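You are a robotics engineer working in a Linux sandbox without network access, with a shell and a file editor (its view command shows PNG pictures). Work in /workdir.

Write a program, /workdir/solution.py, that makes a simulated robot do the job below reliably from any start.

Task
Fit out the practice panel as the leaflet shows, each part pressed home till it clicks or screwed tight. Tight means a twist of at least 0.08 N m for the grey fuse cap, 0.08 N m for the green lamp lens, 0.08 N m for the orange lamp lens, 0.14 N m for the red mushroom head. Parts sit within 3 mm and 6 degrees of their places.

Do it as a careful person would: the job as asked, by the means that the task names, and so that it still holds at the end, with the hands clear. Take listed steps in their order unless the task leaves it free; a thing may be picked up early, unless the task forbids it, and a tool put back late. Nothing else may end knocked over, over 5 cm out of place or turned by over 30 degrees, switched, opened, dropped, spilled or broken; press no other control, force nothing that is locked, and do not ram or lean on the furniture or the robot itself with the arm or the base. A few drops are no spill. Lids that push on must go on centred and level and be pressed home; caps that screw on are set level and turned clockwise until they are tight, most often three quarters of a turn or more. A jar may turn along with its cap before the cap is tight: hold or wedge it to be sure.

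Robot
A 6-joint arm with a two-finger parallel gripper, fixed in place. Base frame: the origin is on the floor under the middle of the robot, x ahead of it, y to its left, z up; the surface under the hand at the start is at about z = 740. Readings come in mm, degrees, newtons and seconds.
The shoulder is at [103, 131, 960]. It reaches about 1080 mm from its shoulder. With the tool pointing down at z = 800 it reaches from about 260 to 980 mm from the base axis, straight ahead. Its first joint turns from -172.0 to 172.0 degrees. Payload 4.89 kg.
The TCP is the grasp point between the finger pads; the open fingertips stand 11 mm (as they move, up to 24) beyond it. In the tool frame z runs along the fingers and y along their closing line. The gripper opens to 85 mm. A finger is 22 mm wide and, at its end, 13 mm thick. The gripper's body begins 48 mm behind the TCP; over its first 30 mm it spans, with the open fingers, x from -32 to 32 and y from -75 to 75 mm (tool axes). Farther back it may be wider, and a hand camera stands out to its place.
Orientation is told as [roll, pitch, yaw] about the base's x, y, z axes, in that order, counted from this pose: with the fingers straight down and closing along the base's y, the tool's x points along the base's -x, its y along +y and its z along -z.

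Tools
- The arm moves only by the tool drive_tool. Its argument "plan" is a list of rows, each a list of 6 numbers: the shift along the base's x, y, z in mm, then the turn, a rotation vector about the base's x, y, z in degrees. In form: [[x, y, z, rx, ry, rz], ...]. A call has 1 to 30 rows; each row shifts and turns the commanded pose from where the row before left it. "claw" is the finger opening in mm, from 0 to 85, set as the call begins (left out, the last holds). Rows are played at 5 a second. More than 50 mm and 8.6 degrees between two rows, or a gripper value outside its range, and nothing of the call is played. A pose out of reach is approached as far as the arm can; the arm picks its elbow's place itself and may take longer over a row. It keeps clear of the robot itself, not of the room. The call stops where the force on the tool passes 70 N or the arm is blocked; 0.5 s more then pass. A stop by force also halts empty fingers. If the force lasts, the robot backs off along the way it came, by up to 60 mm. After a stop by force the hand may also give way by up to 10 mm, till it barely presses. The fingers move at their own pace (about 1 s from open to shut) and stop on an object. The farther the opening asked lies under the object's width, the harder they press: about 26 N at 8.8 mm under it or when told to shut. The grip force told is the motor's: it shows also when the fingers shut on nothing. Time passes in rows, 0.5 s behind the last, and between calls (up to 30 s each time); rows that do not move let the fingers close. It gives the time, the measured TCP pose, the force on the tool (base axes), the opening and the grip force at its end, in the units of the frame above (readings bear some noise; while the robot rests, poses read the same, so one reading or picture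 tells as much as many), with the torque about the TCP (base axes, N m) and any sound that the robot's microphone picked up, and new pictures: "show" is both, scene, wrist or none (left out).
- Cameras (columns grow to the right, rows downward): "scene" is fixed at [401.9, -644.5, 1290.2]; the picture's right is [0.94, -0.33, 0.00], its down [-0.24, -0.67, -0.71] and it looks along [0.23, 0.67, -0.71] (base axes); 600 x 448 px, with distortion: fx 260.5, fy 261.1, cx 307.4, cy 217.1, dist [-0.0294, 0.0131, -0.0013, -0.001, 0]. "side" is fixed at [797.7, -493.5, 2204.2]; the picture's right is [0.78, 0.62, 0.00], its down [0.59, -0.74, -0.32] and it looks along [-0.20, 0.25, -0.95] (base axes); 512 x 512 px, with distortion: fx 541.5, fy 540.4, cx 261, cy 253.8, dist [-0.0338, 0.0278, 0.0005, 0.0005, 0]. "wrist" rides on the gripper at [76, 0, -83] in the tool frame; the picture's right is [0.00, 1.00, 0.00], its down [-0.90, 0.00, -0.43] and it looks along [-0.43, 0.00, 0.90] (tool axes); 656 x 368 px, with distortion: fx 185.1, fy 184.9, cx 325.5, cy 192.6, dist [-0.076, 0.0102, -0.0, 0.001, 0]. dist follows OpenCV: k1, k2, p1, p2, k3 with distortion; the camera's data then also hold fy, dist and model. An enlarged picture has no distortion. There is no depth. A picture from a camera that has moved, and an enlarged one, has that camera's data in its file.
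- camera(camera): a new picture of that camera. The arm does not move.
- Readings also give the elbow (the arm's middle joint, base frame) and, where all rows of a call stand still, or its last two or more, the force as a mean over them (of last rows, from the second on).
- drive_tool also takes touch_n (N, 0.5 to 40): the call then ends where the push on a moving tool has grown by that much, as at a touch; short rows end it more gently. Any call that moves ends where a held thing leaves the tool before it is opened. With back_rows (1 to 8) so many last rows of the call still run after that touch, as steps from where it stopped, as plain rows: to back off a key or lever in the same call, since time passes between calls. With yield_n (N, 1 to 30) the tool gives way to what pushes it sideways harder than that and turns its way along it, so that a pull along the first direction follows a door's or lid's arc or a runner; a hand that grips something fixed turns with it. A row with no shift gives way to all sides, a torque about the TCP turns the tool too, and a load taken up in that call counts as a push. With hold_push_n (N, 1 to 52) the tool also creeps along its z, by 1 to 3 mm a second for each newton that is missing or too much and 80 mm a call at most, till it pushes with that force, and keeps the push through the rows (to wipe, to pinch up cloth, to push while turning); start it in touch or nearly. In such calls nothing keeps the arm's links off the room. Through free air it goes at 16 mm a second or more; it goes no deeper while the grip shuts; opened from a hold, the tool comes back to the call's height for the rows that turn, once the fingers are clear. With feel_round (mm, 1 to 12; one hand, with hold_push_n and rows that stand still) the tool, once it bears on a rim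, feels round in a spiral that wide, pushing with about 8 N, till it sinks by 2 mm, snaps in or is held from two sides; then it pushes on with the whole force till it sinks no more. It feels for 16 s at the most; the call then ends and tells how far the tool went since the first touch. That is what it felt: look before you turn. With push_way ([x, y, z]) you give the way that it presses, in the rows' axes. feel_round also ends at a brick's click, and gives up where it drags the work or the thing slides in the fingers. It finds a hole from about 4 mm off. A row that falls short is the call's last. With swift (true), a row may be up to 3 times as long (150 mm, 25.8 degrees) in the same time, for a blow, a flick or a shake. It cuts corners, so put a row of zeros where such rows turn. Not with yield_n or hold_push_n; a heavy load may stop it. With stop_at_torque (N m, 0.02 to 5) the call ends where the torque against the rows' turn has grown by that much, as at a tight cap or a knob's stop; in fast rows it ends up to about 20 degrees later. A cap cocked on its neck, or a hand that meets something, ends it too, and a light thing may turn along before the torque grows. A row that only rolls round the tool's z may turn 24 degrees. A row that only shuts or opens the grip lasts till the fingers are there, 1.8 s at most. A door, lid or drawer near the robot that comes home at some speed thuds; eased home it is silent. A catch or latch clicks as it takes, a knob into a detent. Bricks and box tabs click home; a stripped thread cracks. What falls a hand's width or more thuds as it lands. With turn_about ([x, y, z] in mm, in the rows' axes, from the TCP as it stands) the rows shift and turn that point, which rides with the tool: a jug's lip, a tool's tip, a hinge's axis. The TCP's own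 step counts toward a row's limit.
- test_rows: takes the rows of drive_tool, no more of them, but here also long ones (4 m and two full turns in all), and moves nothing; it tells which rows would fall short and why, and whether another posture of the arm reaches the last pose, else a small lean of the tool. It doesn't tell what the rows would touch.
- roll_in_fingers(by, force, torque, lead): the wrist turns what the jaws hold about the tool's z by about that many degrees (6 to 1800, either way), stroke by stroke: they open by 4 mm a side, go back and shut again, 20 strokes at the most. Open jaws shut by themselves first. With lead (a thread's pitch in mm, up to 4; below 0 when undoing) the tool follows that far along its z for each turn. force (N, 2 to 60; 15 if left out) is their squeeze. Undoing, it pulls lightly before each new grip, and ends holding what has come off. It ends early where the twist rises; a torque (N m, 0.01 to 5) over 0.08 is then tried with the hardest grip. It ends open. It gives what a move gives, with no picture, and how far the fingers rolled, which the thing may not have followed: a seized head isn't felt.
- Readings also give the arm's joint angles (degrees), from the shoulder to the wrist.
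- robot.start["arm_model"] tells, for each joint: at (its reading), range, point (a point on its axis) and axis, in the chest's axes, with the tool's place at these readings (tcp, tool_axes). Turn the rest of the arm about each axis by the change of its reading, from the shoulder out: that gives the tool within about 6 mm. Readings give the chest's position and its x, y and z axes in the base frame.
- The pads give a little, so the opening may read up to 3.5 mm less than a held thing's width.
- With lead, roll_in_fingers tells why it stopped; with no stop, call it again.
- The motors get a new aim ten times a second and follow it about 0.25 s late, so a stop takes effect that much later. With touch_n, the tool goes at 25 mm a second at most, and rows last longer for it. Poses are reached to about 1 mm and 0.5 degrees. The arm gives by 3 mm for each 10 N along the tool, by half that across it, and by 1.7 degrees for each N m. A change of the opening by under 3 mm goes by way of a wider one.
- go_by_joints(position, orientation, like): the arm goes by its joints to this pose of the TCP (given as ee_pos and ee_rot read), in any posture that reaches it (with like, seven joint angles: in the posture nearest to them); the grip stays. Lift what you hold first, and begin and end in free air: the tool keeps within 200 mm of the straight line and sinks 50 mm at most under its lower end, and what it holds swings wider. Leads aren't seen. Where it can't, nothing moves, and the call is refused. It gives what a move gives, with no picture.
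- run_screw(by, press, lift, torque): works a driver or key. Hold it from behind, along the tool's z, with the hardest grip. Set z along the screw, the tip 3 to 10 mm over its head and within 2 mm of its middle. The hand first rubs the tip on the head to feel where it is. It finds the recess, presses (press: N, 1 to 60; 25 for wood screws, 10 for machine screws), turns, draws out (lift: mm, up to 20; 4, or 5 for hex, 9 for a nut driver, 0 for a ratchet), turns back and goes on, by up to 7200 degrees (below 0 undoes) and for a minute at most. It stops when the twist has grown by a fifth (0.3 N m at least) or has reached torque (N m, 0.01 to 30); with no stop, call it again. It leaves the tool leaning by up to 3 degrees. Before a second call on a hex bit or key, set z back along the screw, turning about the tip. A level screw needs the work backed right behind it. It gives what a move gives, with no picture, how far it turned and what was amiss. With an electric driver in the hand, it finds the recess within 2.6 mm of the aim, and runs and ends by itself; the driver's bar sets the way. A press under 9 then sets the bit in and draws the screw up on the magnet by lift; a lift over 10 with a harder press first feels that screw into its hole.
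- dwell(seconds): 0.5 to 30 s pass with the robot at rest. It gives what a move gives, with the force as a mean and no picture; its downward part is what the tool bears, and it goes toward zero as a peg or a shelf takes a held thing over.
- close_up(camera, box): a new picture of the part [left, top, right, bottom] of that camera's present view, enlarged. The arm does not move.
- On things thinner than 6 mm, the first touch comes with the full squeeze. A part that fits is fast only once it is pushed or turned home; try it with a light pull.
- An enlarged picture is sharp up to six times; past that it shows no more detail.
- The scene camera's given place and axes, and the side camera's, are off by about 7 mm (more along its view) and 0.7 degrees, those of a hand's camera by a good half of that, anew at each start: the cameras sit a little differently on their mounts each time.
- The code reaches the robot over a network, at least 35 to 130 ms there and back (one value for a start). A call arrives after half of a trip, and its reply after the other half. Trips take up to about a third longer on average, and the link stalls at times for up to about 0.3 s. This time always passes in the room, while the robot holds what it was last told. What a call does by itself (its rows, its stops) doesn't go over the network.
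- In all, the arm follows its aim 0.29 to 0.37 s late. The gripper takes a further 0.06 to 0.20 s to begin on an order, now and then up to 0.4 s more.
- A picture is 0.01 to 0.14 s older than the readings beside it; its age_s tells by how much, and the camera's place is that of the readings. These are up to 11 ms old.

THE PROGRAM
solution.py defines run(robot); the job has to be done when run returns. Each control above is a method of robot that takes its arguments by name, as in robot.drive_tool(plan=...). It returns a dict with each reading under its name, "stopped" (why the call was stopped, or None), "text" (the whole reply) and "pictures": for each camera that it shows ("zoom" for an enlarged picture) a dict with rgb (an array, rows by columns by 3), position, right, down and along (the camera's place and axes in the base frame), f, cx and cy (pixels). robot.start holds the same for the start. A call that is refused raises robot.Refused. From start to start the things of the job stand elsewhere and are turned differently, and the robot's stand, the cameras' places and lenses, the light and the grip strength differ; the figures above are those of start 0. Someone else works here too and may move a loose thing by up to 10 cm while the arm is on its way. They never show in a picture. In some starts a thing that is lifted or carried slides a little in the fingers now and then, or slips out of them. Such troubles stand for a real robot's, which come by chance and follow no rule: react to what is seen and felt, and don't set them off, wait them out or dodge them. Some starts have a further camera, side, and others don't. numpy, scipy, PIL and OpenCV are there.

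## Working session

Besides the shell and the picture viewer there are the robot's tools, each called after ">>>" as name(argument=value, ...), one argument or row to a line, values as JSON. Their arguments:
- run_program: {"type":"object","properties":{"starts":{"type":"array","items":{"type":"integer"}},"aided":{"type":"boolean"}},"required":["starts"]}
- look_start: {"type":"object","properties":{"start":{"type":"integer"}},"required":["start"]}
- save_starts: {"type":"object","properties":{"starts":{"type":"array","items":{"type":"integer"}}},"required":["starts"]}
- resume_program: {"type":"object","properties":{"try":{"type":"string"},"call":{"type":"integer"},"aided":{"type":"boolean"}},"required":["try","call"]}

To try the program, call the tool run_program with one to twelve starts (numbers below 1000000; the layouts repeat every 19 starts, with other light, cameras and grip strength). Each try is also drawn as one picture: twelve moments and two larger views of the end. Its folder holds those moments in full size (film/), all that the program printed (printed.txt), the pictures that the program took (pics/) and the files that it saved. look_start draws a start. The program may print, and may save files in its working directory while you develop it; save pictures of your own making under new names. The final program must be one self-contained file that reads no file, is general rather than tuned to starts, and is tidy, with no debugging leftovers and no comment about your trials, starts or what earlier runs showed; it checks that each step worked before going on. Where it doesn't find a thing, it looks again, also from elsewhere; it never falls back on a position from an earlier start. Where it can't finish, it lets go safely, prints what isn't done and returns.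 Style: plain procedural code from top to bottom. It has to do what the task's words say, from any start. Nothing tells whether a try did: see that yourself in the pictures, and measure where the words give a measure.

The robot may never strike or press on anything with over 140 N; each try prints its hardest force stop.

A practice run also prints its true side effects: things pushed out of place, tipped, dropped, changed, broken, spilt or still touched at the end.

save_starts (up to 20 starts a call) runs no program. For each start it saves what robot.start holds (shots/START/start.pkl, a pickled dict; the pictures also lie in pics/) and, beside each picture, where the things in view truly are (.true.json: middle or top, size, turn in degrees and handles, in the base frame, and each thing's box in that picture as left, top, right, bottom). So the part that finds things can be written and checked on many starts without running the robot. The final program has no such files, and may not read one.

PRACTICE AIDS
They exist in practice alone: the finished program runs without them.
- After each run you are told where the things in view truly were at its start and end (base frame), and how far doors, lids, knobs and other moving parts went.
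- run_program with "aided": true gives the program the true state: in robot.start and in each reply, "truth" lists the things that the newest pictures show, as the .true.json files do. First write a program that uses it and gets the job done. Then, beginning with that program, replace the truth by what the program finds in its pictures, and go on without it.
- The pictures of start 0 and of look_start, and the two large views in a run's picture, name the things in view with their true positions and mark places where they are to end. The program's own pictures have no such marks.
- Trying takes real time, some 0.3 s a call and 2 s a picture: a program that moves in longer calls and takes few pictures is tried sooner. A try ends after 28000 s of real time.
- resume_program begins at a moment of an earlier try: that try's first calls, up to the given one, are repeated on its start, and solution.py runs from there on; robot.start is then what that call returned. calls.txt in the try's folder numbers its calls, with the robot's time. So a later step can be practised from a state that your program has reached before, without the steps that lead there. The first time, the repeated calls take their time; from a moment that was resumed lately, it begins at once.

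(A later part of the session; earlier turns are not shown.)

```bash
cd /workdir; cat src/1_*.py src/2_*.py src/3_*.py
```

```text
"""Fits out the practice panel as its leaflet shows.

The wrist camera finds the panel, is calibrated on it, and surveys the bench by matching solid
models of the parts to its pictures. Each part is then measured from close by, picked up, checked
in the hand, and pressed or screwed home. A part that lies on its side or out of reach is first
stood on a free spot. Lengths are in mm, angles in degrees, forces in N; poses are 4 x 4 matrices.
"""
import itertools
import math

import cv2
import numpy as np
from scipy.optimize import least_squares
from scipy.spatial import ConvexHull
from scipy.spatial.transform import Rotation


# ---------------------------------------------------------------- poses

UP = np.array([0.0, 0.0, 1.0])
STILL = [0.0] * 6


def shift(x=0.0, y=0.0, z=0.0):
    pose = np.eye(4)
    pose[:3, 3] = x, y, z
    return pose


def turn(axis, degrees):
    i, j = {"x": (1, 2), "y": (2, 0), "z": (0, 1)}[axis]
    c, s = math.cos(math.radians(degrees)), math.sin(math.radians(degrees))
    pose = np.eye(4)
    pose[[i, i, j, j], [i, j, i, j]] = c, -s, s, c
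    return pose


def frame(position, x_axis, z_axis):
    """The pose with this z axis whose x axis is as near as can be to the given one."""
    z = unit(z_axis)
    x = unit(x_axis - z * (z @ x_axis))
    pose = shift(*position)
    pose[:3, :3] = np.c_[x, np.cross(z, x), z]
    return pose


def nudge(change):
    pose = shift(*change[:3])
    pose[:3, :3] = Rotation.from_rotvec(change[3:6], degrees=True).as_matrix()
    return pose


def moved(pose, change):
    """The pose shifted along, and turned in place about, the axes that it is given in."""
    result = nudge(np.r_[0, 0, 0, change[3:6]]) @ pose
    result[:3, 3] = pose[:3, 3] + change[:3]
    return result


def difference(start, end):
    rotation = Rotation.from_matrix(end[:3, :3] @ start[:3, :3].T)
    return np.r_[end[:3, 3] - start[:3, 3], rotation.as_rotvec(degrees=True)]


def inverse(pose):
    return np.linalg.inv(pose)


def apply(pose, points):
    return np.asarray(points, float) @ pose[:3, :3].T + pose[:3, 3]


def length(vector):
    return float(np.linalg.norm(vector))


def unit(vectors):
    return vectors / np.linalg.norm(vectors, axis=-1, keepdims=True)


def angle_between(a, b):
    return math.degrees(math.acos(np.clip(unit(a) @ unit(b), -1, 1)))


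# ---------------------------------------------------------------- what the things look like
# A shape is a list of convex bodies, each a colour and its corners. A part's shape stands on
# z = 0, turned as it sits in the panel. The panel's x runs to its back and its y to its left.

def block(colour, x, y, size_x, size_y, bottom, top, bevel=0.0):
    insets = bevel * (1 - np.eye(3)) if bevel else np.zeros((1, 3))
    half = np.array([size_x, size_y, top - bottom]) / 2
    signs = np.array(list(itertools.product((-1, 1), repeat=3)))
    return [(colour, np.vstack([(x, y, (bottom + top) / 2) + signs * (half - inset) for inset in insets]))]


def walls(colour, x, y, size_x, size_y, bottom, top, wall):
    bodies = []
    for side in (-1, 1):
        bodies += block(colour, x, y + side * (size_y - wall) / 2, size_x, wall, bottom, top)
        bodies += block(colour, x + side * (size_x - wall) / 2, y, wall, size_y - 2 * wall, bottom, top)
    return bodies


def lathe(colour, x, y, *profile):
    """A round body from (radius, height) pairs."""
    sides = 32 if profile[0][0] > 4 else 20
    angles = np.arange(sides) * 2 * np.pi / sides
    ring = np.c_[np.cos(angles), np.sin(angles), np.zeros(sides)] * 2 / (1 + np.cos(np.pi / sides))
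    return [(colour, np.vstack([ring * radius + (x, y, z) for radius, z in profile]))]


def module_shape(colour, top):
    return block(colour, 0, 0, 56, 30, 5, 56, 1.5) + block(colour, 0, 0, 56, 30, 0, 7) + top


def terminal_shape(colour, size, screws):
    bodies = block(colour, 0, 0, size, 17, 8.2, 24.3, 1) + block(colour, 0, 0, size - 1.8, 11.3, 0, 9.2)
    for i in range(screws):
        bodies += lathe("steel", (i - (screws - 1) / 2) * 5.2, 0, (1.8, 24.3), (1.8, 24.6))
    return bodies


def relay_shape():
    bodies = block("veiled black", 0, 0, 28, 21, 7, 9.8) + lathe("copper", 0, 0, (5.9, 13), (5.9, 31.2))
    bodies += block("veiled steel", 0, 0, 20.6, 12.8, 31.2, 32.7)
    for side in (-1, 1):
        bodies += block("veiled steel", 9.55 * side, 0, 1.5, 12.8, 10, 31.2)
    return bodies + block("unseen", 0, 0, 28, 21, 9.8, 41) + block("unseen", 0, 0, 20, 12, 0, 7)


def fuse_shape():
    return (lathe("steel", 0, 0, (4.9, 0), (4.9, 9)) + lathe("white", 0, 0, (4.7, 9), (4.7, 29))
            + lathe("steel", 0, 0, (4.9, 29), (4.9, 37.3), (4.2, 38)))


def cap_shape(colour, bore, *profile):
    return lathe(colour, 0, 0, *profile) + lathe(colour, 0, 0, (bore, -0.05), (bore, 0.05))


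def lens_shape(colour):
    return cap_shape(colour, 11.5, (14.8, 0), (15, 14), (13.55, 19.5), (8, 23))


def mushroom_shape():
    return cap_shape("red", 6.5, (12, 0), (12, 13.8)) + lathe("red", 0, 0, (19.9, 13.8), (19.9, 21.8), (15.8, 25.9), (6, 28))


def panel_shape():
    bodies = block("white", -3, 0, 210, 410, -3, 30, 3)
    for i, colour in enumerate(("black", "white", "blue", "red")):
        bodies += walls(colour, 15, 165 - 50 * i, 64, 38, 30, 43.85, 3.5)
        bodies += block("yellow", 18.65 + 5 * i, 165 - 50 * i, 5.8, 22.5, 30, 35.7)
    for y in (-50, -100, -150):
        bodies += block("black", 20, y, 65.9, 30, 28, 43.7, 1.95) + block("black", 20, y, 31.2, 26.4, 41.7, 51.7)
        for dx, dy in itertools.product((-26, 26), (-9, 0, 9)):
            bodies += lathe("steel", 20 + dx, y + dy, (2.75, 44.4), (2.75, 44.65))
    for y in (160, 95):
        bodies += lathe("black", -65, y, (12, 30), (12, 34.3), (11.5, 34.8)) + lathe("black", -65, y, (9, 34.8), (9, 51.65))
        bodies += lathe("black", -65, y, (5.5, 51.6), (5.5, 51.7))
    for y, colour in ((15, "green"), (-55, "orange")):
        bodies += lathe(colour, -65, y, (16.9, 30), (16.9, 36.9), (16.1, 37.7))
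        bodies += lathe("white", -65, y, (10.9, 37.7), (10.9, 44.75), (10.3, 45.35))
        bodies += lathe("unseen", -65, y, (5, 45), (5, 54))
    bodies += lathe("yellow", -65, -145, (30, 29.9), (30, 30.05))
    bodies += lathe("black", -65, -145, (13.9, 30), (13.9, 48.8), (13.3, 49.4))
    bodies += lathe("steel", -65, -145, (6, 49.4), (6, 59.7), (5.2, 60.5))
    for side in (-1, 1):
        bodies += block("dark", 83, -85 + 103.05 * side, 31.8, 4, 28, 58.7, 0.8)
        bodies += block("dark", 83 + 11.75 * side, -85, 1.5, 202, 30, 55.5)
        bodies += block("unseen", -3, 212 * side, 122, 20, 0, 6)
    return bodies


def tray_shape():
    bodies = block("dark", 0, 0, 133.4, 158.3, -2, 6, 1.5)
    for y in (-50, 0, 50):
        bodies += walls("dark", 40.7, y, 38, 31, 6, 15.7, 3)
    bodies += walls("dark", -34.2, 59, 38, 21, 6, 12, 3) + walls("dark", -34.2, 20, 28, 21, 6, 12, 3)
    return bodies + lathe("dark", -34.2, -21.4, (10, 6), (10, 19.6)) + lathe("dark", -34.2, -61.3, (10, 6), (10, 19.6))


def leaflet_shape():
    return [("paper", np.array([(x, y, z) for y in (-207, 207) for x, z in ((0, 0), (150, 263), (192, 0))], float))]


SHAPES = {
    "panel": panel_shape(),
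    "tray": tray_shape(),
    "leaflet": leaflet_shape(),
    "power module": module_shape("black", block("yellow", -10, 0, 26, 20, 55, 57.3, 0.3)),
    "processor module": module_shape("white", block("dark", -10, 0, 26, 20, 55, 57.3, 0.3)),
    "input module": module_shape("blue", walls("green", -8, 0, 34, 18, 56, 64, 2.5)),
    "output module": module_shape("red", walls("orange", -8, 0, 23.6, 18, 56, 64, 2.5)),
    "green terminal block": terminal_shape("green", 30, 5),
    "orange terminal block": terminal_shape("orange", 19.6, 3),
    "relay": relay_shape(),
    "duct cover": block("grey", 0, 0, 31, 200, 0, 9, 0.6),
    "fuse": fuse_shape(),
    "fuse cap": cap_shape("dark", 9.5, (12.8, 0), (12.9, 26), (10.8, 28)),
    "mushroom head": mushroom_shape(),
    "orange lens": lens_shape("orange"),
    "green lens": lens_shape("green"),
}


def sample_edges(corners, hull, spacing):
    """Rows of point, direction, both faces' normals and weight along a body's edges."""
    rows, normals = [], hull.equations[:, :3]
    for face, neighbours in enumerate(hull.neighbors):
        for k, other in enumerate(neighbours):
            if other > face and normals[face] @ normals[other] < 0.9999:
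                a, b = corners[np.delete(hull.simplices[face], k)]
                span = length(b - a)
                count = max(1, round(span / spacing))
                rest = np.r_[(b - a) / span, normals[face], normals[other], span / count / spacing]
                rows += [np.r_[a + (b - a) * (i + 0.5) / count, rest] for i in range(count)]
    return np.array(rows)


def sample_faces(corners, hull, spacing):
    """Rows of point and normal, spread evenly over a body's faces."""
    triangles = corners[hull.simplices]
    sides = triangles[:, 1:] - triangles[:, :1]
    areas = np.cumsum(np.linalg.norm(np.cross(sides[:, 0], sides[:, 1]), axis=1) / 2)
    index = np.arange(max(1, round(areas[-1] / spacing ** 2))) + 0.5
    face = np.searchsorted(areas, index / len(index) * areas[-1])
    shares = index[:, None] * (0.75488, 0.56984) % 1
    shares = np.where(shares.sum(1, keepdims=True) > 1, 1 - shares, shares)
    return np.c_[triangles[face, 0] + (shares[:, :, None] * sides[face]).sum(1), hull.equations[face, :3]]


def build_model(shape):
    """What is needed to find a thing in pictures and to keep clear of it."""
    corners = np.vstack([points for _, points in shape])
    low, high = corners.min(0), corners.max(0)
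    spacing = math.sqrt(length(high - low)) / 5
    edges, faces, colours, planes, spheres, skin = [], [], [], [], [], []
    for colour, points in shape:
        hull, middle = ConvexHull(points), points.mean(0)
        skin += [sample_edges(points, hull, 6)[:, :3], sample_faces(points, hull, 12)[:, :3]]
        planes.append(np.unique(hull.equations.round(5), axis=0))
        spheres.append(np.r_[middle, np.linalg.norm(points - middle, axis=1).max()])
        if colour != "unseen":
            edges.append(sample_edges(points, hull, spacing))
            faces.append(sample_faces(points, hull, 2 * spacing))
            colours += [colour] * len(faces[-1])
    skin = np.vstack(skin)
    return {"edges": np.vstack(edges), "faces": np.vstack(faces), "colours": np.array(colours), "planes": planes,
            "spheres": np.array(spheres), "opaque": np.array([colour != "unseen" for colour, _ in shape]),
            "skin": skin[np.unique((skin / 2.5).round(), axis=0, return_index=True)[1]],
            "corners": corners[ConvexHull(corners).vertices], "middle": (low + high) / 2, "size": high - low, "aspects": {}}


DOWN, ON_END, ON_SIDE, UPSIDE_DOWN = (0, 0, -1), (1, 0, 0), (0, 1, 0), (0, 0, 1)

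# colour, patch: a part shows as a patch of this colour, at least this wide.
# turns: how often it looks the same in a full turn (0: it is round). rests: the sides that it can lie on.
# widths: what the fingers close on, by the grip's turn about the part's axis, the best first.
# tips: the fingertips' heights on the standing part, the best first. waist: the height at which a slanted grip takes it.
# along: the places along a long part at which it can be lifted or pressed.
# depth: how far over its seat it starts to go in. push: the force that puts it there.
# lead, torque, travel: its thread's pitch, the twist to tighten it with, and how far down the thread takes it.
MODULE = dict(patch=18, turns=1, rests=(DOWN, ON_END, ON_SIDE, (-1, 0, 0), (0, -1, 0), UPSIDE_DOWN),
              widths={90: 56, 0: 30}, tips=(30, 38), waist=32, depth=14, push=25)
BOX = dict(patch=7, turns=2, rests=(DOWN, ON_END, ON_SIDE, UPSIDE_DOWN))
TERMINAL = dict(BOX, tips=(11, 13), waist=16, depth=8, push=14)
ROUND = dict(patch=11, turns=0, rests=(DOWN, ON_END, UPSIDE_DOWN), push=5)
LENS = dict(ROUND, widths={0: 30}, tips=(5,), waist=9, depth=16, lead=1.5, torque=0.12, travel=2.9)
PARTS = {
    "tray": dict(colour="dark", patch=70, turns=1, rests=(DOWN,)),
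    "input module": dict(MODULE, colour="blue"),
    "output module": dict(MODULE, colour="red"),
    "power module": dict(MODULE, colour="black"),
    "processor module": dict(MODULE, colour="white"),
    "duct cover": dict(BOX, colour="grey", patch=35, rests=(DOWN,), widths={90: 31}, tips=(1.5, 3), waist=5,
                       along=(0, 75, -75), depth=9, push=10),
    "mushroom head": dict(ROUND, colour="red", rests=(DOWN, ON_END, (0.868, 0, -0.497), UPSIDE_DOWN), widths={0: 39.8},
                          tips=(7, 11), waist=18, depth=11, lead=1.5, torque=0.2, travel=4.5),
    "orange lens": dict(LENS, colour="orange"),
    "green lens": dict(LENS, colour="green"),
    "green terminal block": dict(TERMINAL, colour="green", widths={90: 30, 0: 17}),
    "orange terminal block": dict(TERMINAL, colour="orange", widths={90: 19.6, 0: 17}),
    "fuse cap": dict(ROUND, colour="dark", widths={0: 25.8}, tips=(11, 15), waist=15, depth=23, lead=2, torque=0.12, travel=3.8),
    "relay": dict(BOX, colour="veiled steel", widths={90: 28, 0: 21}, tips=(17, 24), waist=25, depth=7, push=25),
    "fuse": dict(ROUND, colour="white", patch=5, rests=(DOWN, ON_END), widths={0: 9.8}, tips=(25,), waist=22, depth=22),
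}

# The leaflet's steps in order: the part, its seat on the panel, and the step that it builds on.
STEPS = [
    ("power module", (15, 165, 30), None),
    ("processor module", (15, 115, 30), None),
    ("input module", (15, 65, 30), None),
    ("output module", (15, 15, 30), None),
    ("green terminal block", (7, 65, 86), 2),
    ("orange terminal block", (7, 15, 86), 3),
    ("relay", (20, -50, 45), None),
    ("relay", (20, -100, 45), None),
    ("relay", (20, -150, 45), None),
    ("duct cover", (83, -85, 50.5), None),
    ("fuse", (-65, 160, 30), None),
    ("fuse", (-65, 95, 30), None),
    ("fuse cap", (-65, 160, 45), 10),
    ("fuse cap", (-65, 95, 45), 11),
    ("mushroom head", (-65, -145, 50), None),
    ("orange lens", (-65, -55, 38.5), None),
    ("green lens", (-65, 15, 38.5), None),
]
MODELS = {kind: build_model(shape) for kind, shape in SHAPES.items()}


# ---------------------------------------------------------------- matching models to pictures

# Each colour beside the bench top's: log of red / green, of blue / green and of brightness,
# then how far its hue and its brightness may stray.
COLOURS = {
    "bench": (0.00, 0.00, -0.10, 0.018, 0.30),
    "red": (0.88, 0.20, -0.60, 0.15, 0.40),
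    "orange": (0.42, -0.70, -0.30, 0.17, 0.40),
    "yellow": (0.02, -1.10, 0.00, 0.18, 0.30),
    "green": (-0.80, -0.33, -0.55, 0.18, 0.40),
    "blue": (-0.37, 0.68, -0.65, 0.12, 0.40),
    "black": (-0.09, 0.17, -1.10, 0.04, 0.28),
    "dark": (-0.11, 0.19, -0.70, 0.04, 0.25),
    "grey": (-0.12, 0.20, -0.15, 0.04, 0.25),
    "steel": (-0.08, 0.14, -0.05, 0.04, 0.35),
    "white": (-0.09, 0.16, 0.15, 0.04, 0.25),
    "paper": (-0.09, 0.16, 0.10, 0.04, 0.35),
    "veiled black": (-0.05, 0.08, -0.70, 0.03, 0.30),
    "veiled steel": (-0.06, 0.07, -0.05, 0.03, 0.30),
    "copper": (0.08, 0.05, -0.55, 0.04, 0.25),
}
BENCH_HUE = np.array([0.087, -0.235])
DIRECTIONS = 8


def pixel(view, points):
    seen = (points - view["pose"][:3, 3]) @ view["pose"][:3, :3]
    return view["f"] * seen[..., :2] / np.maximum(seen[..., 2:], 1) + view["centre"]


def in_picture(view, pixels, margin=4):
    height, width = view["rgb"].shape[:2]
    return ((pixels > margin) & (pixels < (width - 1 - margin, height - 1 - margin))).all(-1)


def point_at(view, pixels, z):
    """Where the line of sight through the pixels comes down to this height."""
    flat = (np.asarray(pixels, float) - view["centre"]) / view["f"]
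    rays = np.concatenate([flat, np.ones_like(flat[..., :1])], -1) @ view["pose"][:3, :3].T
    return view["pose"][:3, 3] + rays * (z - view["pose"][2, 3]) / np.minimum(rays[..., 2:], -0.05)


def tones(rgb):
    return cv2.GaussianBlur(16 * np.sqrt(rgb.astype(np.float32) + 4), (0, 0), 0.8)


def hues(rgb):
    """Log of red / green, of blue / green and of brightness, less the bench top's."""
    logs = np.log(cv2.GaussianBlur(rgb.astype(np.float32), (0, 0), 0.6) + 12)
    values = np.dstack([logs[..., 0] - logs[..., 1], logs[..., 2] - logs[..., 1], (logs[..., 0] + logs[..., 1] + logs[..., 2]) / 3])
    sample = values[::3, ::3].reshape(-1, 3)
    bench = np.r_[BENCH_HUE, np.median(sample[:, 2])]
    for reach in (0.08, 0.05, 0.03):
        alike = np.linalg.norm(sample[:, :2] - bench[:2], axis=1) < reach
        if alike.mean() > 0.03:
            bench = np.median(sample[alike], axis=0)
    return values - bench.astype(np.float32)


def feature_maps(rgb):
    """How strong an edge each pixel has in each direction, then how likely it is of each colour, from 0 to 255."""
    channels, maps = cv2.split(tones(rgb)), []
    slopes = [(cv2.Sobel(channel, -1, 1, 0) / 8, cv2.Sobel(channel, -1, 0, 1) / 8) for channel in channels]
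    across = [np.sqrt(sum((du * math.sin(angle) - dv * math.cos(angle)) ** 2 for du, dv in slopes))
              for angle in np.arange(DIRECTIONS) * math.pi / DIRECTIONS]
    for i in range(DIRECTIONS):
        edge = np.maximum(across[i] - across[i - DIRECTIONS // 2], 0)
        maps.append(cv2.GaussianBlur(edge / (edge + 5), (0, 0), 0.7))
    red, blue, light = cv2.split(hues(rgb))
    likeness = [np.exp(-(((red - r) ** 2 + (blue - b) ** 2) / hue ** 2 + ((light - lit) / shade) ** 2).clip(0, 80) / 4)
                for r, b, lit, hue, shade in COLOURS.values()]
    maps += [like / (like + likeness[0] + 0.1) for like in likeness]
    return np.uint8(255 * np.array(maps))


def coarse(view, grain):
    """The view with pixels about this many mm wide, and with its feature maps."""
    scale = view["grain"] / grain if view["grain"] < 0.8 * grain else 1.0
    if scale not in view["coarse"]:
        rgb = cv2.resize(view["rgb"], None, fx=scale, fy=scale, interpolation=cv2.INTER_AREA)
        view["coarse"][scale] = dict(view, rgb=rgb, f=view["f"] * scale, centre=(view["centre"] + 0.5) * scale - 0.5,
                                     grain=view["grain"] / scale, tones=tones(rgb), maps=feature_maps(rgb), coarse={})
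    return view["coarse"][scale]


def hidden(model, points, eye):
    """Which points the model's bodies hide from the eye, all in the model's axes."""
    result, rays = np.zeros(len(points), bool), unit(eye - points)
    middles, radii = model["spheres"][:, :3], model["spheres"][:, 3:]
    squares = (middles ** 2).sum(1, keepdims=True) - 2 * middles @ points.T + (points ** 2).sum(1)
    close = squares - (middles @ rays.T - (points * rays).sum(1)).clip(0) ** 2 < radii ** 2
    for i in np.flatnonzero(close.any(1) & model["opaque"]):
        planes, near = model["planes"][i], close[i] & ~result
        depth = points[near] @ planes[:, :3].T + planes[:, 3] + 0.03
        rate = rays[near] @ planes[:, :3].T
        crossing = -depth / np.where(abs(rate) < 1e-9, 1e-9, rate)
        inward = rate <= -1e-9
        result[near] = np.where(inward, crossing, 0).max(1).clip(0) < np.where(inward, 1e9, crossing).min(1)
    return result


def hidden_by(things, points, view):
    """Which points the things hide from the view."""
    result = np.zeros(len(points), bool)
    for thing in things:
        back = inverse(thing["pose"])
        result |= hidden(MODELS[thing["kind"]], apply(back, points), apply(back, view["pose"][:3, 3]))
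    return result


def visible_edges(model, eye):
    """The outlines and sharp creases that show from the eye."""
    edges = model["edges"]
    rays = eye - edges[:, :3]
    first, second = (rays * edges[:, 6:9]).sum(1) > 0, (rays * edges[:, 9:12]).sum(1) > 0
    sharp = (edges[:, 6:9] * edges[:, 9:12]).sum(1) < 0.8
    edges = edges[(first != second) | (first & sharp)]
    return edges[~hidden(model, edges[:, :3], eye)]


def aspect(model, eye):
    """A thinned set of the edges, and of the coloured points, that show from about this side."""
    side = tuple((5 * unit(eye - model["middle"])).round())
    if side not in model["aspects"]:
        eye = model["middle"] + 400 * unit(np.array(side))
        count = int(60 + length(model["size"]))
        edges, faces = visible_edges(model, eye), model["faces"]
        shares = np.cumsum(edges[:, 12].clip(0, 1))
        edges = edges[np.searchsorted(shares, (np.arange(count) + 0.5) / count * shares[-1])]
        facing = (unit(eye - faces[:, :3]) * faces[:, 3:]).sum(1).clip(0)
        shares = np.cumsum(facing * ~hidden(model, faces[:, :3], eye))
        chosen = np.searchsorted(shares, (np.arange(count) + 0.5) / count * shares[-1])
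        layers = [DIRECTIONS + list(COLOURS).index(name) for name in model["colours"][chosen]]
        model["aspects"][side] = edges, faces[chosen, :3], np.array(layers)
    return model["aspects"][side]


def agreement(kind, pose, view, offsets):
    """How well the edges and the colours of a coarse view agree with the pose under each level shift."""
    model = MODELS[kind]
    edges, faces, layers = aspect(model, apply(inverse(pose), view["pose"][:3, 3]))
    pixels = pixel(view, apply(pose, np.vstack([edges[:, :3], faces])))
    along = pixel(view, apply(pose, edges[:, :3] + edges[:, 3:6])) - pixels[:len(edges)]
    directions = (np.arctan2(along[:, 1], along[:, 0]) / np.pi * DIRECTIONS).round().astype(int) % DIRECTIONS
    middle = pixel(view, apply(pose, model["middle"]) + np.eye(3) * (1, 1, 0))
    steps = (offsets @ (middle[:2] - middle[2])).round().astype(int)
    _, height, width = view["maps"].shape
    u, v = pixels.round().astype(int).T
    index = (np.r_[directions, layers] * height + v) * width + u + (steps[:, 1] * width + steps[:, 0])[:, None]
    inside = in_picture(view, pixels).reshape(2, -1)
    values = view["maps"].take(index, mode="clip").reshape(len(offsets), 2, -1)
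    return np.einsum("ijk,jk->ij", values, np.float32(inside / 255)) / np.maximum(inside.sum(1), 0.6 * len(edges))


def search(kind, poses, views, span, step):
    """Each pose shifted to where it agrees best with the coarse views, as (score, pose), best first."""
    line = np.arange(-span, span + 0.01, step)
    offsets = np.array(list(itertools.product(line, line)))
    found = []
    for pose in poses:
        scores = np.mean([agreement(kind, pose, view, offsets).prod(1) for view in views], axis=0)
        found.append((math.sqrt(scores.max()), shift(*offsets[scores.argmax()]) @ pose))
    return sorted(found, key=lambda entry: -entry[0])


def trace(kind, pose, view, reach, screens=()):
    """Looks across each visible edge for the picture's own edge, up to reach pixels to either side."""
    edges = visible_edges(MODELS[kind], apply(inverse(pose), view["pose"][:3, 3]))
    points = apply(pose, edges[:, :3])
    edges = edges[in_picture(view, pixel(view, points)) & ~hidden_by(screens, points, view)]
    if len(edges) < 10:
        return None
    pixels = pixel(view, apply(pose, edges[:, :3]))
    along = unit(pixel(view, apply(pose, edges[:, :3] + edges[:, 3:6])) - pixels)
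    across = along[:, ::-1] * (1, -1)
    steps = np.arange(-reach - 1, reach + 1.25, 0.5)
    places = pixels[:, None] + steps[:, None] * across[:, None]
    profile = sum(cv2.remap(view["tones"], np.float32(places + side * along[:, None]), None, cv2.INTER_LINEAR,
                            borderMode=cv2.BORDER_REPLICATE) for side in (-1.5, 0, 1.5)) / 3
    slope = np.linalg.norm(profile[:, 2:] - profile[:, :-2], axis=2)
    before, middle, after, steps = slope[:, :-2], slope[:, 1:-1], slope[:, 2:], steps[2:-2]
    merit = ((middle >= before) & (middle > after)) * middle / (middle + 8) * np.exp(-0.5 * (steps / (0.6 * reach)) ** 2)
    best = np.arange(len(edges)), merit.argmax(1)
    a, b, c = before[best], middle[best], after[best]
    seen = (merit[best] > 0) & (b > 2.5)
    miss = np.where(seen, steps[best[1]] + 0.25 * (a - c) / np.minimum(a - 2 * b + c, -1e-6), 0)
    return {"view": view, "points": edges[:, :3], "pixels": pixels + across * miss[:, None], "across": across,
            "miss": miss, "share": edges[:, 12].clip(0, 1), "strength": seen * b / (b + 10)}


def misses(traced, pose, camera):
    """The weighted distances in pixels between the model's edges and the traced ones."""
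    pixels = pixel(dict(traced["view"], pose=camera), apply(pose, traced["points"]))
    return ((pixels - traced["pixels"]) * traced["across"]).sum(1) * np.sqrt(traced["strength"] * traced["share"])


def refine(kind, pose, views, freedom, reaches, screens=()):
    """Fits the pose to the views' edges; freedom's rows are the shifts and turns that it may make."""
    for reach in reaches:
        traces = [traced for traced in (trace(kind, pose, view, reach, screens) for view in views) if traced]

        def errors(amounts):
            trial = moved(pose, amounts @ freedom)
            return np.concatenate([misses(t, trial, t["view"]["pose"]) for t in traces] + [0.1 * amounts])

        amounts = least_squares(errors, np.zeros(len(freedom)), loss="cauchy", f_scale=reach / 5, max_nfev=8).x
        pose = moved(pose, amounts @ freedom)
    return pose


def fit_quality(kind, pose, views, screens=()):
    """For each view, the share of the model's visible edges that lie on an edge of the picture."""
    shares = []
    for view in views:
        traced = trace(kind, pose, view, 3, screens)
        hit = np.minimum(traced["strength"] * 2.5, 1) * np.exp(-0.5 * traced["miss"] ** 2) if traced else None
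        shares.append(float(np.average(hit, weights=traced["share"])) if traced else 0.0)
    return shares


def looks_alike(first, second):
    a, b = np.array(COLOURS.get(first, COLOURS["steel"])), np.array(COLOURS[second])
    return first == "paper" or length(a[:2] - b[:2]) < 2 * (a[3] + b[3]) and abs(a[2] - b[2]) < 0.62


def covered(view, things, colour=None, rim=0.0):
    """The pixels on the things, or up to rim mm from them; with a colour, only on their bodies that look like it."""
    mask = np.zeros(view["rgb"].shape[:2], np.uint8)
    for thing in things:
        for name, corners in SHAPES[thing["kind"]]:
            if colour is None or looks_alike(name, colour):
                pixels = pixel(view, apply(thing["pose"], corners))
                if abs(pixels).max() < 1e4:
                    cv2.fillConvexPoly(mask, cv2.convexHull(pixels.round().astype(np.int32)), 1)
    return cv2.dilate(mask, np.ones((2 * round(rim / view["grain"]) + 1,) * 2, np.uint8)) > 0


def colour_map(view, colour):
    return view["maps"][DIRECTIONS + list(COLOURS).index(colour)] / np.float32(255)


def patches(view, colour, least, explained=False):
    """The middles of a coarse view's patches of this colour that are at least so many mm wide, leaving out explained pixels."""
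    mask = np.uint8((colour_map(view, colour) > 0.55) & np.logical_not(explained))
    _, _, stats, middles = cv2.connectedComponentsWithStats(cv2.morphologyEx(mask, cv2.MORPH_OPEN, np.ones((3, 3), np.uint8)))
    return middles[1:][stats[1:, cv2.CC_STAT_AREA] * view["grain"] ** 2 > least ** 2]
```

```bash
cd /workdir; cat src/4_*.py src/5_*.py
```

```text
# ---------------------------------------------------------------- the arm and the room round it

UPPER_ARM, FOREARM, SIDESTEP, WRIST, HAND = 425.0, 392.0, 134.0, 100.0, 242.0
ROLL_LIMIT = 168.0


def wrist_axes(world, position, pointing):
    """The wrist's centre, the arm plane's outward and sideways axes, and the fifth joint's axis."""
    centre = position - HAND * pointing
    x, y, _ = centre - world["shoulder"]
    waist = math.atan2(y, x) - math.asin(SIDESTEP / max(math.hypot(x, y), SIDESTEP))
    outward, sideways = np.array([math.cos(waist), math.sin(waist), 0]), np.array([-math.sin(waist), math.cos(waist), 0])
    return centre, outward, sideways, unit(np.cross(pointing, sideways) + 1e-9)


def roll_of(world, pose):
    """The last joint's angle at this pose of the tool."""
    axis = wrist_axes(world, pose[:3, 3], pose[:3, 2])[3]
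    return math.degrees(math.atan2(-pose[:3, 0] @ np.cross(pose[:3, 2], axis), -pose[:3, 0] @ axis))


def rolled_pose(world, position, pointing, roll):
    return frame(position, -wrist_axes(world, position, pointing)[3], pointing) @ turn("z", roll)


def links(world, pose):
    """Points along the wrist and forearm at this pose of the tool; None where the arm can't take it."""
    centre, outward, sideways, axis = wrist_axes(world, pose[:3, 3], pose[:3, 2])
    joint = centre - WRIST * axis - SIDESTEP * sideways
    out, up = (joint - world["shoulder"]) @ outward, joint[2] - world["shoulder"][2]
    span = math.hypot(out, up)
    if not (230 < span < UPPER_ARM + FOREARM - 5 and out > 110 and abs(pose[:3, 2] @ sideways) < 0.93):
        return None
    rise = math.atan2(up, out) + math.acos((span ** 2 + UPPER_ARM ** 2 - FOREARM ** 2) / (2 * span * UPPER_ARM))
    elbow = world["shoulder"] + UPPER_ARM * (math.cos(rise) * outward + math.sin(rise) * UP)
    return np.array([centre, centre + 60 * pose[:3, 2], centre - WRIST * axis, joint, (3 * joint + elbow) / 4])


def reachable(world, pose):
    return links(world, pose) is not None and abs(roll_of(world, pose)) < ROLL_LIMIT


def fingertip(width):
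    """How far the fingertips stand beyond the TCP at this opening."""
    return 11 + (math.sqrt(57.15 ** 2 - (width / 2 - 5) ** 2) - 43.1) * 13 / 14


def hand_boxes(opening, gap=0.0):
    """Boxes (lowest x, y, z, highest x, y, z) round one half of the hand, its fingers anywhere from gap to opening."""
    tip = fingertip(max(gap, 10.0))
    return np.array([(-11, gap / 2, -40, 11, opening / 2 + 15, tip),
                     (-15, gap / 2, -50, 15, opening / 2 + 33, tip - 35),
                     (-20, 0, -90, 20, 75, tip - 58),
                     (-40, 0, -190, 40, 45, -48),
                     (38, 0, -110, 100, 26, -60)], float)


def placed_things(world, without=None):
    return [thing for thing in world["things"] if thing is not without and thing["pose"] is not None]


def obstacles(world, without=None):
    """Points all over everything that stands on the bench."""
    things = placed_things(world, without)
    return np.vstack([np.zeros((1, 3))] + [apply(thing["pose"], MODELS[thing["kind"]]["skin"]) for thing in things])


def height_over_bench(world, pose, boxes):
    """How high each of the hand's boxes is above the bench."""
    middles, halves = (boxes[:, :3] + boxes[:, 3:]) / 2, (boxes[:, 3:] - boxes[:, :3]) / 2
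    slope = np.array([pose[2, 0], -abs(pose[2, 1]), pose[2, 2]])
    return pose[2, 3] + middles @ slope - halves @ abs(slope) - world["bench"]


def clearance(world, pose, boxes, points):
    """The least distance, up to 30 mm, from the hand and arm to the points; negative if out of reach."""
    arm = links(world, pose)
    if arm is None:
        return -100.0
    tall = points[points[:, 2] > arm[:, 2].min() - 90]
    room = min(30.0, np.linalg.norm(tall[:, None] - arm, axis=2).min(initial=1e3) - 60, arm[:, 2].min() - 60 - world["bench"])
    local = (points[((points - pose[:3, 3]) ** 2).sum(1) < 230 ** 2] - pose[:3, 3]) @ pose[:3, :3]
    local[:, 1] = abs(local[:, 1])
    local = local[((local > boxes[:, :3].min(0) - 30) & (local < boxes[:, 3:].max(0) + 30)).all(1)][:, None]
    outside = np.maximum(boxes[:, :3] - local, local - boxes[:, 3:])
    distances = np.linalg.norm(outside.clip(0), axis=2) + np.minimum(outside.max(2), 0)
    return min(room, distances.min(initial=1e3))


def free_air(world, pose, boxes, points):
    """The room round the hand, counting on a part to stand anywhere on the bench."""
    return min(clearance(world, pose, boxes, points), height_over_bench(world, pose, boxes).min() - 48)


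def note(world, reply):
    """Keeps the robot's latest reading, and notices if the held part is gone."""
    world["reading"], held = reply, world["held"]
    if held and reply["gripper_width"] < held["width"] - 6:
        world["held"] = None
        held["thing"].update(pose=None, last_seen=hand_pose(world)[:3, 3])
        raise RuntimeError("it slipped out of the fingers")
    return reply


def hand_pose(world):
    reading = world["reading"]
    pose = shift(*reading["ee_pos"])
    pose[:3, :3] = Rotation.from_euler("xyz", reading["ee_rot"], degrees=True).as_matrix()
    return pose @ turn("y", 180)


def drive(world, rows, **options):
    world["opening"] = options.get("claw", world["opening"])
    try:
        return note(world, world["robot"].drive_tool(plan=[[float(v) for v in row] for row in rows], **options))
    except world["robot"].Refused as refusal:
        raise RuntimeError(f"the move was refused: {refusal}") from refusal


def follow(world, poses, **options):
    """Drives through the poses and comes to rest; tells why it stopped short, if it did."""
    rows = [difference(a, b) for a, b in zip([hand_pose(world)] + poses, poses)] + [STILL] * 2
    calls = math.ceil(len(rows) / 30)
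    for part in np.array_split(np.array(rows), calls):
        if drive(world, part, **options)["stopped"]:
            break
    return world["reading"]["stopped"]


def glide(world, goal, step=40.0, **options):
    """Moves straight to a pose nearby."""
    start = hand_pose(world)
    change = difference(start, goal)
    count = max(1, math.ceil(length(change[:3]) / step), math.ceil(length(change[3:]) / 8))
    return follow(world, [moved(start, change * (i + 1) / count) for i in range(count)], **options)


def settle(world, goal):
    """Works off what the arm's friction has left of the way to the pose."""
    for _ in range(3):
        change = difference(hand_pose(world), goal)
        if length(change[:3]) > 0.3 or length(change[3:]) > 0.3:
            glide(world, goal)


def stretch(world, start, end):
    """Poses a row apart on the straight way between two, turning so that the last joint stays in its range."""
    rolls = roll_of(world, start), roll_of(world, end)
    count = max(1, math.ceil(length(end[:3, 3] - start[:3, 3]) / 45), math.ceil(length(difference(start, end)[3:]) / 8))
    while True:
        poses = []
        for share in (np.arange(count) + 1) / count:
            mixed = start + share * (end - start)
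            poses.append(rolled_pose(world, mixed[:3, 3], unit(mixed[:3, 2]), rolls[0] + share * (rolls[1] - rolls[0])))
        worst = max(length(difference(a, b)[3:]) for a, b in zip([start] + poses, poses))
        if worst < 8.3 or count > 150:
            return poses
        count = math.ceil(count * worst / 8)


def raised(world, pose, z, inward):
    """The pose at another height, drawn toward the robot by at least so much, and as far as its reach needs."""
    toward = unit((world["shoulder"] - pose[:3, 3]) * (1, 1, 0))
    for amount in range(inward, inward + 300, 20):
        result = rolled_pose(world, np.r_[pose[:2, 3], z] + amount * toward, pose[:3, 2], roll_of(world, pose))
        if links(world, result) is not None:
            return result
    return shift(z=z - pose[2, 3]) @ pose


def laden_boxes(kind, grip, width):
    """The hand's boxes with one more round the part that it holds."""
    corners = apply(grip, MODELS[kind]["corners"])
    corners[:, 1] = abs(corners[:, 1])
    return np.vstack([hand_boxes(width), np.r_[corners.min(0) * (1, 0, 1), corners.max(0)]])


def moving_boxes(world):
    held = world["held"]
    return laden_boxes(held["thing"]["kind"], held["grip"], held["width"]) if held else hand_boxes(world["opening"])


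def stand_off(world, pose, way, boxes, points):
    """The pose drawn back this way till the hand is in free air, as far as the arm reaches; None if it can't draw back."""
    result = None
    for distance in range(45, 160, 15):
        drawn = shift(*way * distance) @ pose
        if not reachable(world, drawn):
            break
        result = drawn
        if free_air(world, drawn, boxes, points) >= 22:
            break
    return result


def plan_route(world, goal):
    """Poses that lead to the goal clear of everything, going no higher than is needed; None if there are none."""
    start, boxes, points = hand_pose(world), moving_boxes(world), obstacles(world)

    ends = [free_air(world, pose, boxes, points) for pose in (start, goal)]
    level = max(start[2, 3], goal[2, 3])
    detours = [[]] + [[raised(world, pose, level + lift, inward) for pose in (start, goal)]
                      for inward in (0, 80, 200) for lift in (0, 30, 60, 100, 160, 240)]
    for wanted in (22.0, 10.0, 3.0):
        for detour in detours:
            corners = [start] + detour + [goal]
            poses = [pose for a, b in zip(corners, corners[1:]) if length(difference(a, b)) > 0.01 for pose in stretch(world, a, b)]
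            checked = (moved(a, difference(a, b) * share) for a, b in zip([start] + poses, poses) for share in (0.5, 1))
            if all(free_air(world, pose, boxes, points) >= min(wanted, ends[0] - 1 + length((pose - start)[:3, 3]) / 8,
                                                               ends[1] - 1 + length((pose - goal)[:3, 3]) / 8) for pose in checked):
                return poses
    return None


def travel(world, goal, **options):
    """Goes to the pose through free air."""
    world["opening"] = max(world["opening"], options.get("claw", 0))
    route = plan_route(world, goal)
    if route is None:
        raise RuntimeError("no clear way for the hand")
    stopped = follow(world, route, **options)
    if stopped:
        raise RuntimeError(f"the hand was stopped on its way: {stopped}")
    if length(difference(hand_pose(world), goal)) > 8:
        raise RuntimeError("the hand fell short of its goal")


# ---------------------------------------------------------------- looking

LEVEL = np.eye(6)[[0, 1, 5]]
UPRIGHT = np.eye(6)[[0, 1, 2, 5]]
ANY_WAY = np.eye(6)


def photograph(world, points, width):
    """An enlarged wrist picture that takes in the points and is at least this wide at their distance."""
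    lens, hand = world["lens"], hand_pose(world)
    seen = apply(inverse(hand @ world["mount"]), np.atleast_2d(points))
    flat, distance = seen[:, :2] / np.maximum(seen[:, 2:], 20), seen[:, 2].mean()
    shape = np.array([1, 0.56])
    half = shape * max(width / 2.2 / distance, *(0.6 * np.ptp(flat, axis=0) / shape))
    corners = (flat.min(0) + flat.max(0)) / 2 + np.array([-half, half])
    radii = np.minimum((corners ** 2).sum(1, keepdims=True), 3)
    corners = corners * (1 + lens["dist"][0] * radii + lens["dist"][1] * radii ** 2) * lens["f"] + (lens["cx"], lens["cy"])
    box = corners.clip(0, lens["rgb"].shape[1::-1]).ravel()
    picture = world["robot"].close_up(camera="wrist", box=[round(float(v), 1) for v in box])["pictures"]["zoom"]
    return {"rgb": picture["rgb"], "hand": hand, "pose": hand @ world["mount"], "f": picture["f"],
            "centre": np.array([picture["cx"], picture["cy"]]), "grain": distance / picture["f"], "coarse": {}}


def close_look(world, kind, pose):
    return photograph(world, apply(pose, MODELS[kind]["corners"]), 120)


def side_of(heading, slant):
    """The unit vector that leans from straight up toward this heading."""
    return (turn("z", heading) @ turn("y", slant))[:3, 2]


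def heading_of(vector):
    return math.degrees(math.atan2(vector[1], vector[0]))


def viewpoint(world, point, side, distance, facing=None):
    """A pose of the hand that shows the point from about this side, the picture's width across the facing if it can."""
    boxes, points = moving_boxes(world), obstacles(world)
    inward = side_of(heading_of(world["shoulder"] - point), 50)
    wanted = hand_pose(world)[:3, 0] if facing is None else facing
    for blend, farther, spin in itertools.product((0, 0.25, 0.5, 0.75, 1), (0, 50, 120), (0, 180, 45, -45, 90, -90)):
        way = unit(side + blend * (inward - side))
        pose = frame(point + way * (distance + farther), wanted, -way) @ turn("z", spin) @ shift(*-world["mount"][:3, 3])
        if reachable(world, pose) and free_air(world, pose, boxes, points) > 25:
            return pose
    return None


def look(world, point, side, distance, width, facing=None):
    """Takes a picture of the point from about this side; gives it in a list, which is empty if no such view can be had."""
    pose = viewpoint(world, point, side, distance, facing)
    if pose is None:
        return []
    travel(world, pose)
    return [photograph(world, point, width)]


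def add_thing(world, kind, pose):
    world["things"].append({"kind": kind, "pose": pose, "last_seen": None, "searches": 2, "fitted": False})
    return world["things"][-1]


def find_panel(world):
    """Looks down from high up, swinging round till the panel shows by its yellow disc."""
    first = heading_of(hand_pose(world)[:3, 3] - world["shoulder"])
    for swing in (0, 35, -35, 70, -70):
        heading = turn("z", np.clip(first + swing, -100, 100))
        pose = shift(*world["shoulder"][:2], world["bench"] + 480) @ heading @ shift(x=480) @ turn("y", 172)
        travel(world, pose, claw=85)
        view = coarse(photograph(world, apply(pose, (55, 0, 480)), 1300), 2)
        found = [(0, None)]
        for middle in patches(view, "yellow", 25):
            disc = shift(*point_at(view, middle, world["bench"] + 30))
            found += search("panel", [disc @ turn("z", yaw) @ shift(65, 145, -30) for yaw in range(0, 360, 3)], [view], 16, 4)
        score, panel = max(found, key=lambda entry: entry[0])
        if score > 0.5:
            return refine("panel", panel, [view], UPRIGHT, (3, 2))
    raise RuntimeError("the panel is nowhere to be seen")


def panel_in_view(panel, view):
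    """Where the panel seems to be in this one view."""
    rough = coarse(view, 1.6)
    guesses = [panel] + [pose for _, pose in search("panel", [shift(z=z) @ panel for z in range(-16, 17, 8)], [rough], 18, 2)]
    pose = max((refine("panel", guess, [rough], ANY_WAY, (4, 2)) for guess in guesses),
               key=lambda guess: fit_quality("panel", guess, [rough]))
    return refine("panel", refine("panel", pose, [coarse(view, 0.8)], ANY_WAY, (3, 2)), [coarse(view, 0.1)], ANY_WAY, (3,))


def calibration_views(world):
    panel = world["panel"]["pose"]
    yaw, views = heading_of(panel[:3, 0]), []
    for y, heading, slant, facing, distance in ((-90, 0, 0, 180, 260), (-90, -90, 32, 90, 210), (-70, 180, 35, 180, 210),
                                                (70, 0, 20, 180, 210), (90, 180, 25, 270, 170), (90, 90, 32, 320, 210),
                                                (-60, 130, 10, 270, 170)):
        views += look(world, apply(panel, (-15, y, 40)), side_of(yaw + heading, slant), distance, 1.25 * distance,
                      side_of(yaw + facing, 90))
    return views


def calibrate(world, views):
    """Fits the panel's pose and the camera's place on the hand to pictures of the panel; tells whether they agree."""
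    panel = world["panel"]
    panel["pose"] = frame(panel["pose"][:3, 3], panel["pose"][:3, 0], UP)
    seeming = [panel_in_view(panel["pose"], view) for view in views]
    sharp = [coarse(view, 0.1) for view in views]
    traces = [trace("panel", pose, view, 2) for pose, view in zip(seeming, sharp) if fit_quality("panel", pose, [view])[0] > 0.5]
    for tolerance in (10, 1, 0.4):
        def errors(change):
            pose, mount = moved(panel["pose"], change[:4] @ UPRIGHT), world["mount"] @ nudge(change[4:])
            return np.concatenate([misses(t, pose, t["view"]["hand"] @ mount) for t in traces] + [0.1 * change])

        change = least_squares(errors, np.zeros(10), loss="cauchy", f_scale=tolerance).x
        panel["pose"], world["mount"] = moved(panel["pose"], change[:4] @ UPRIGHT), world["mount"] @ nudge(change[4:])
    world["bench"] = panel["pose"][2, 3]
    for view in views:
        view.update(pose=view["hand"] @ world["mount"], coarse={})
    return fit_quality("panel", panel["pose"], [coarse(view, 0.1) for view in views])


def survey_views(world, slant):
    """Pictures of the whole bench, each stretch of it from the left and from the right."""
    panel = world["panel"]["pose"]
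    yaw, views = heading_of(panel[:3, 0]), []
    for row, x in enumerate((-100, 115, 330)):
        stops = [(y, side) for y in (-430, -10, 410) for side in (-1, 1)]
        for y, side in stops[::-1] if row % 2 else stops:
            views += look(world, apply(panel, (x, y, 10)), side_of(yaw + side * (105 + 12 * row), slant), 430, 560, -panel[:3, 0])
    return views
```

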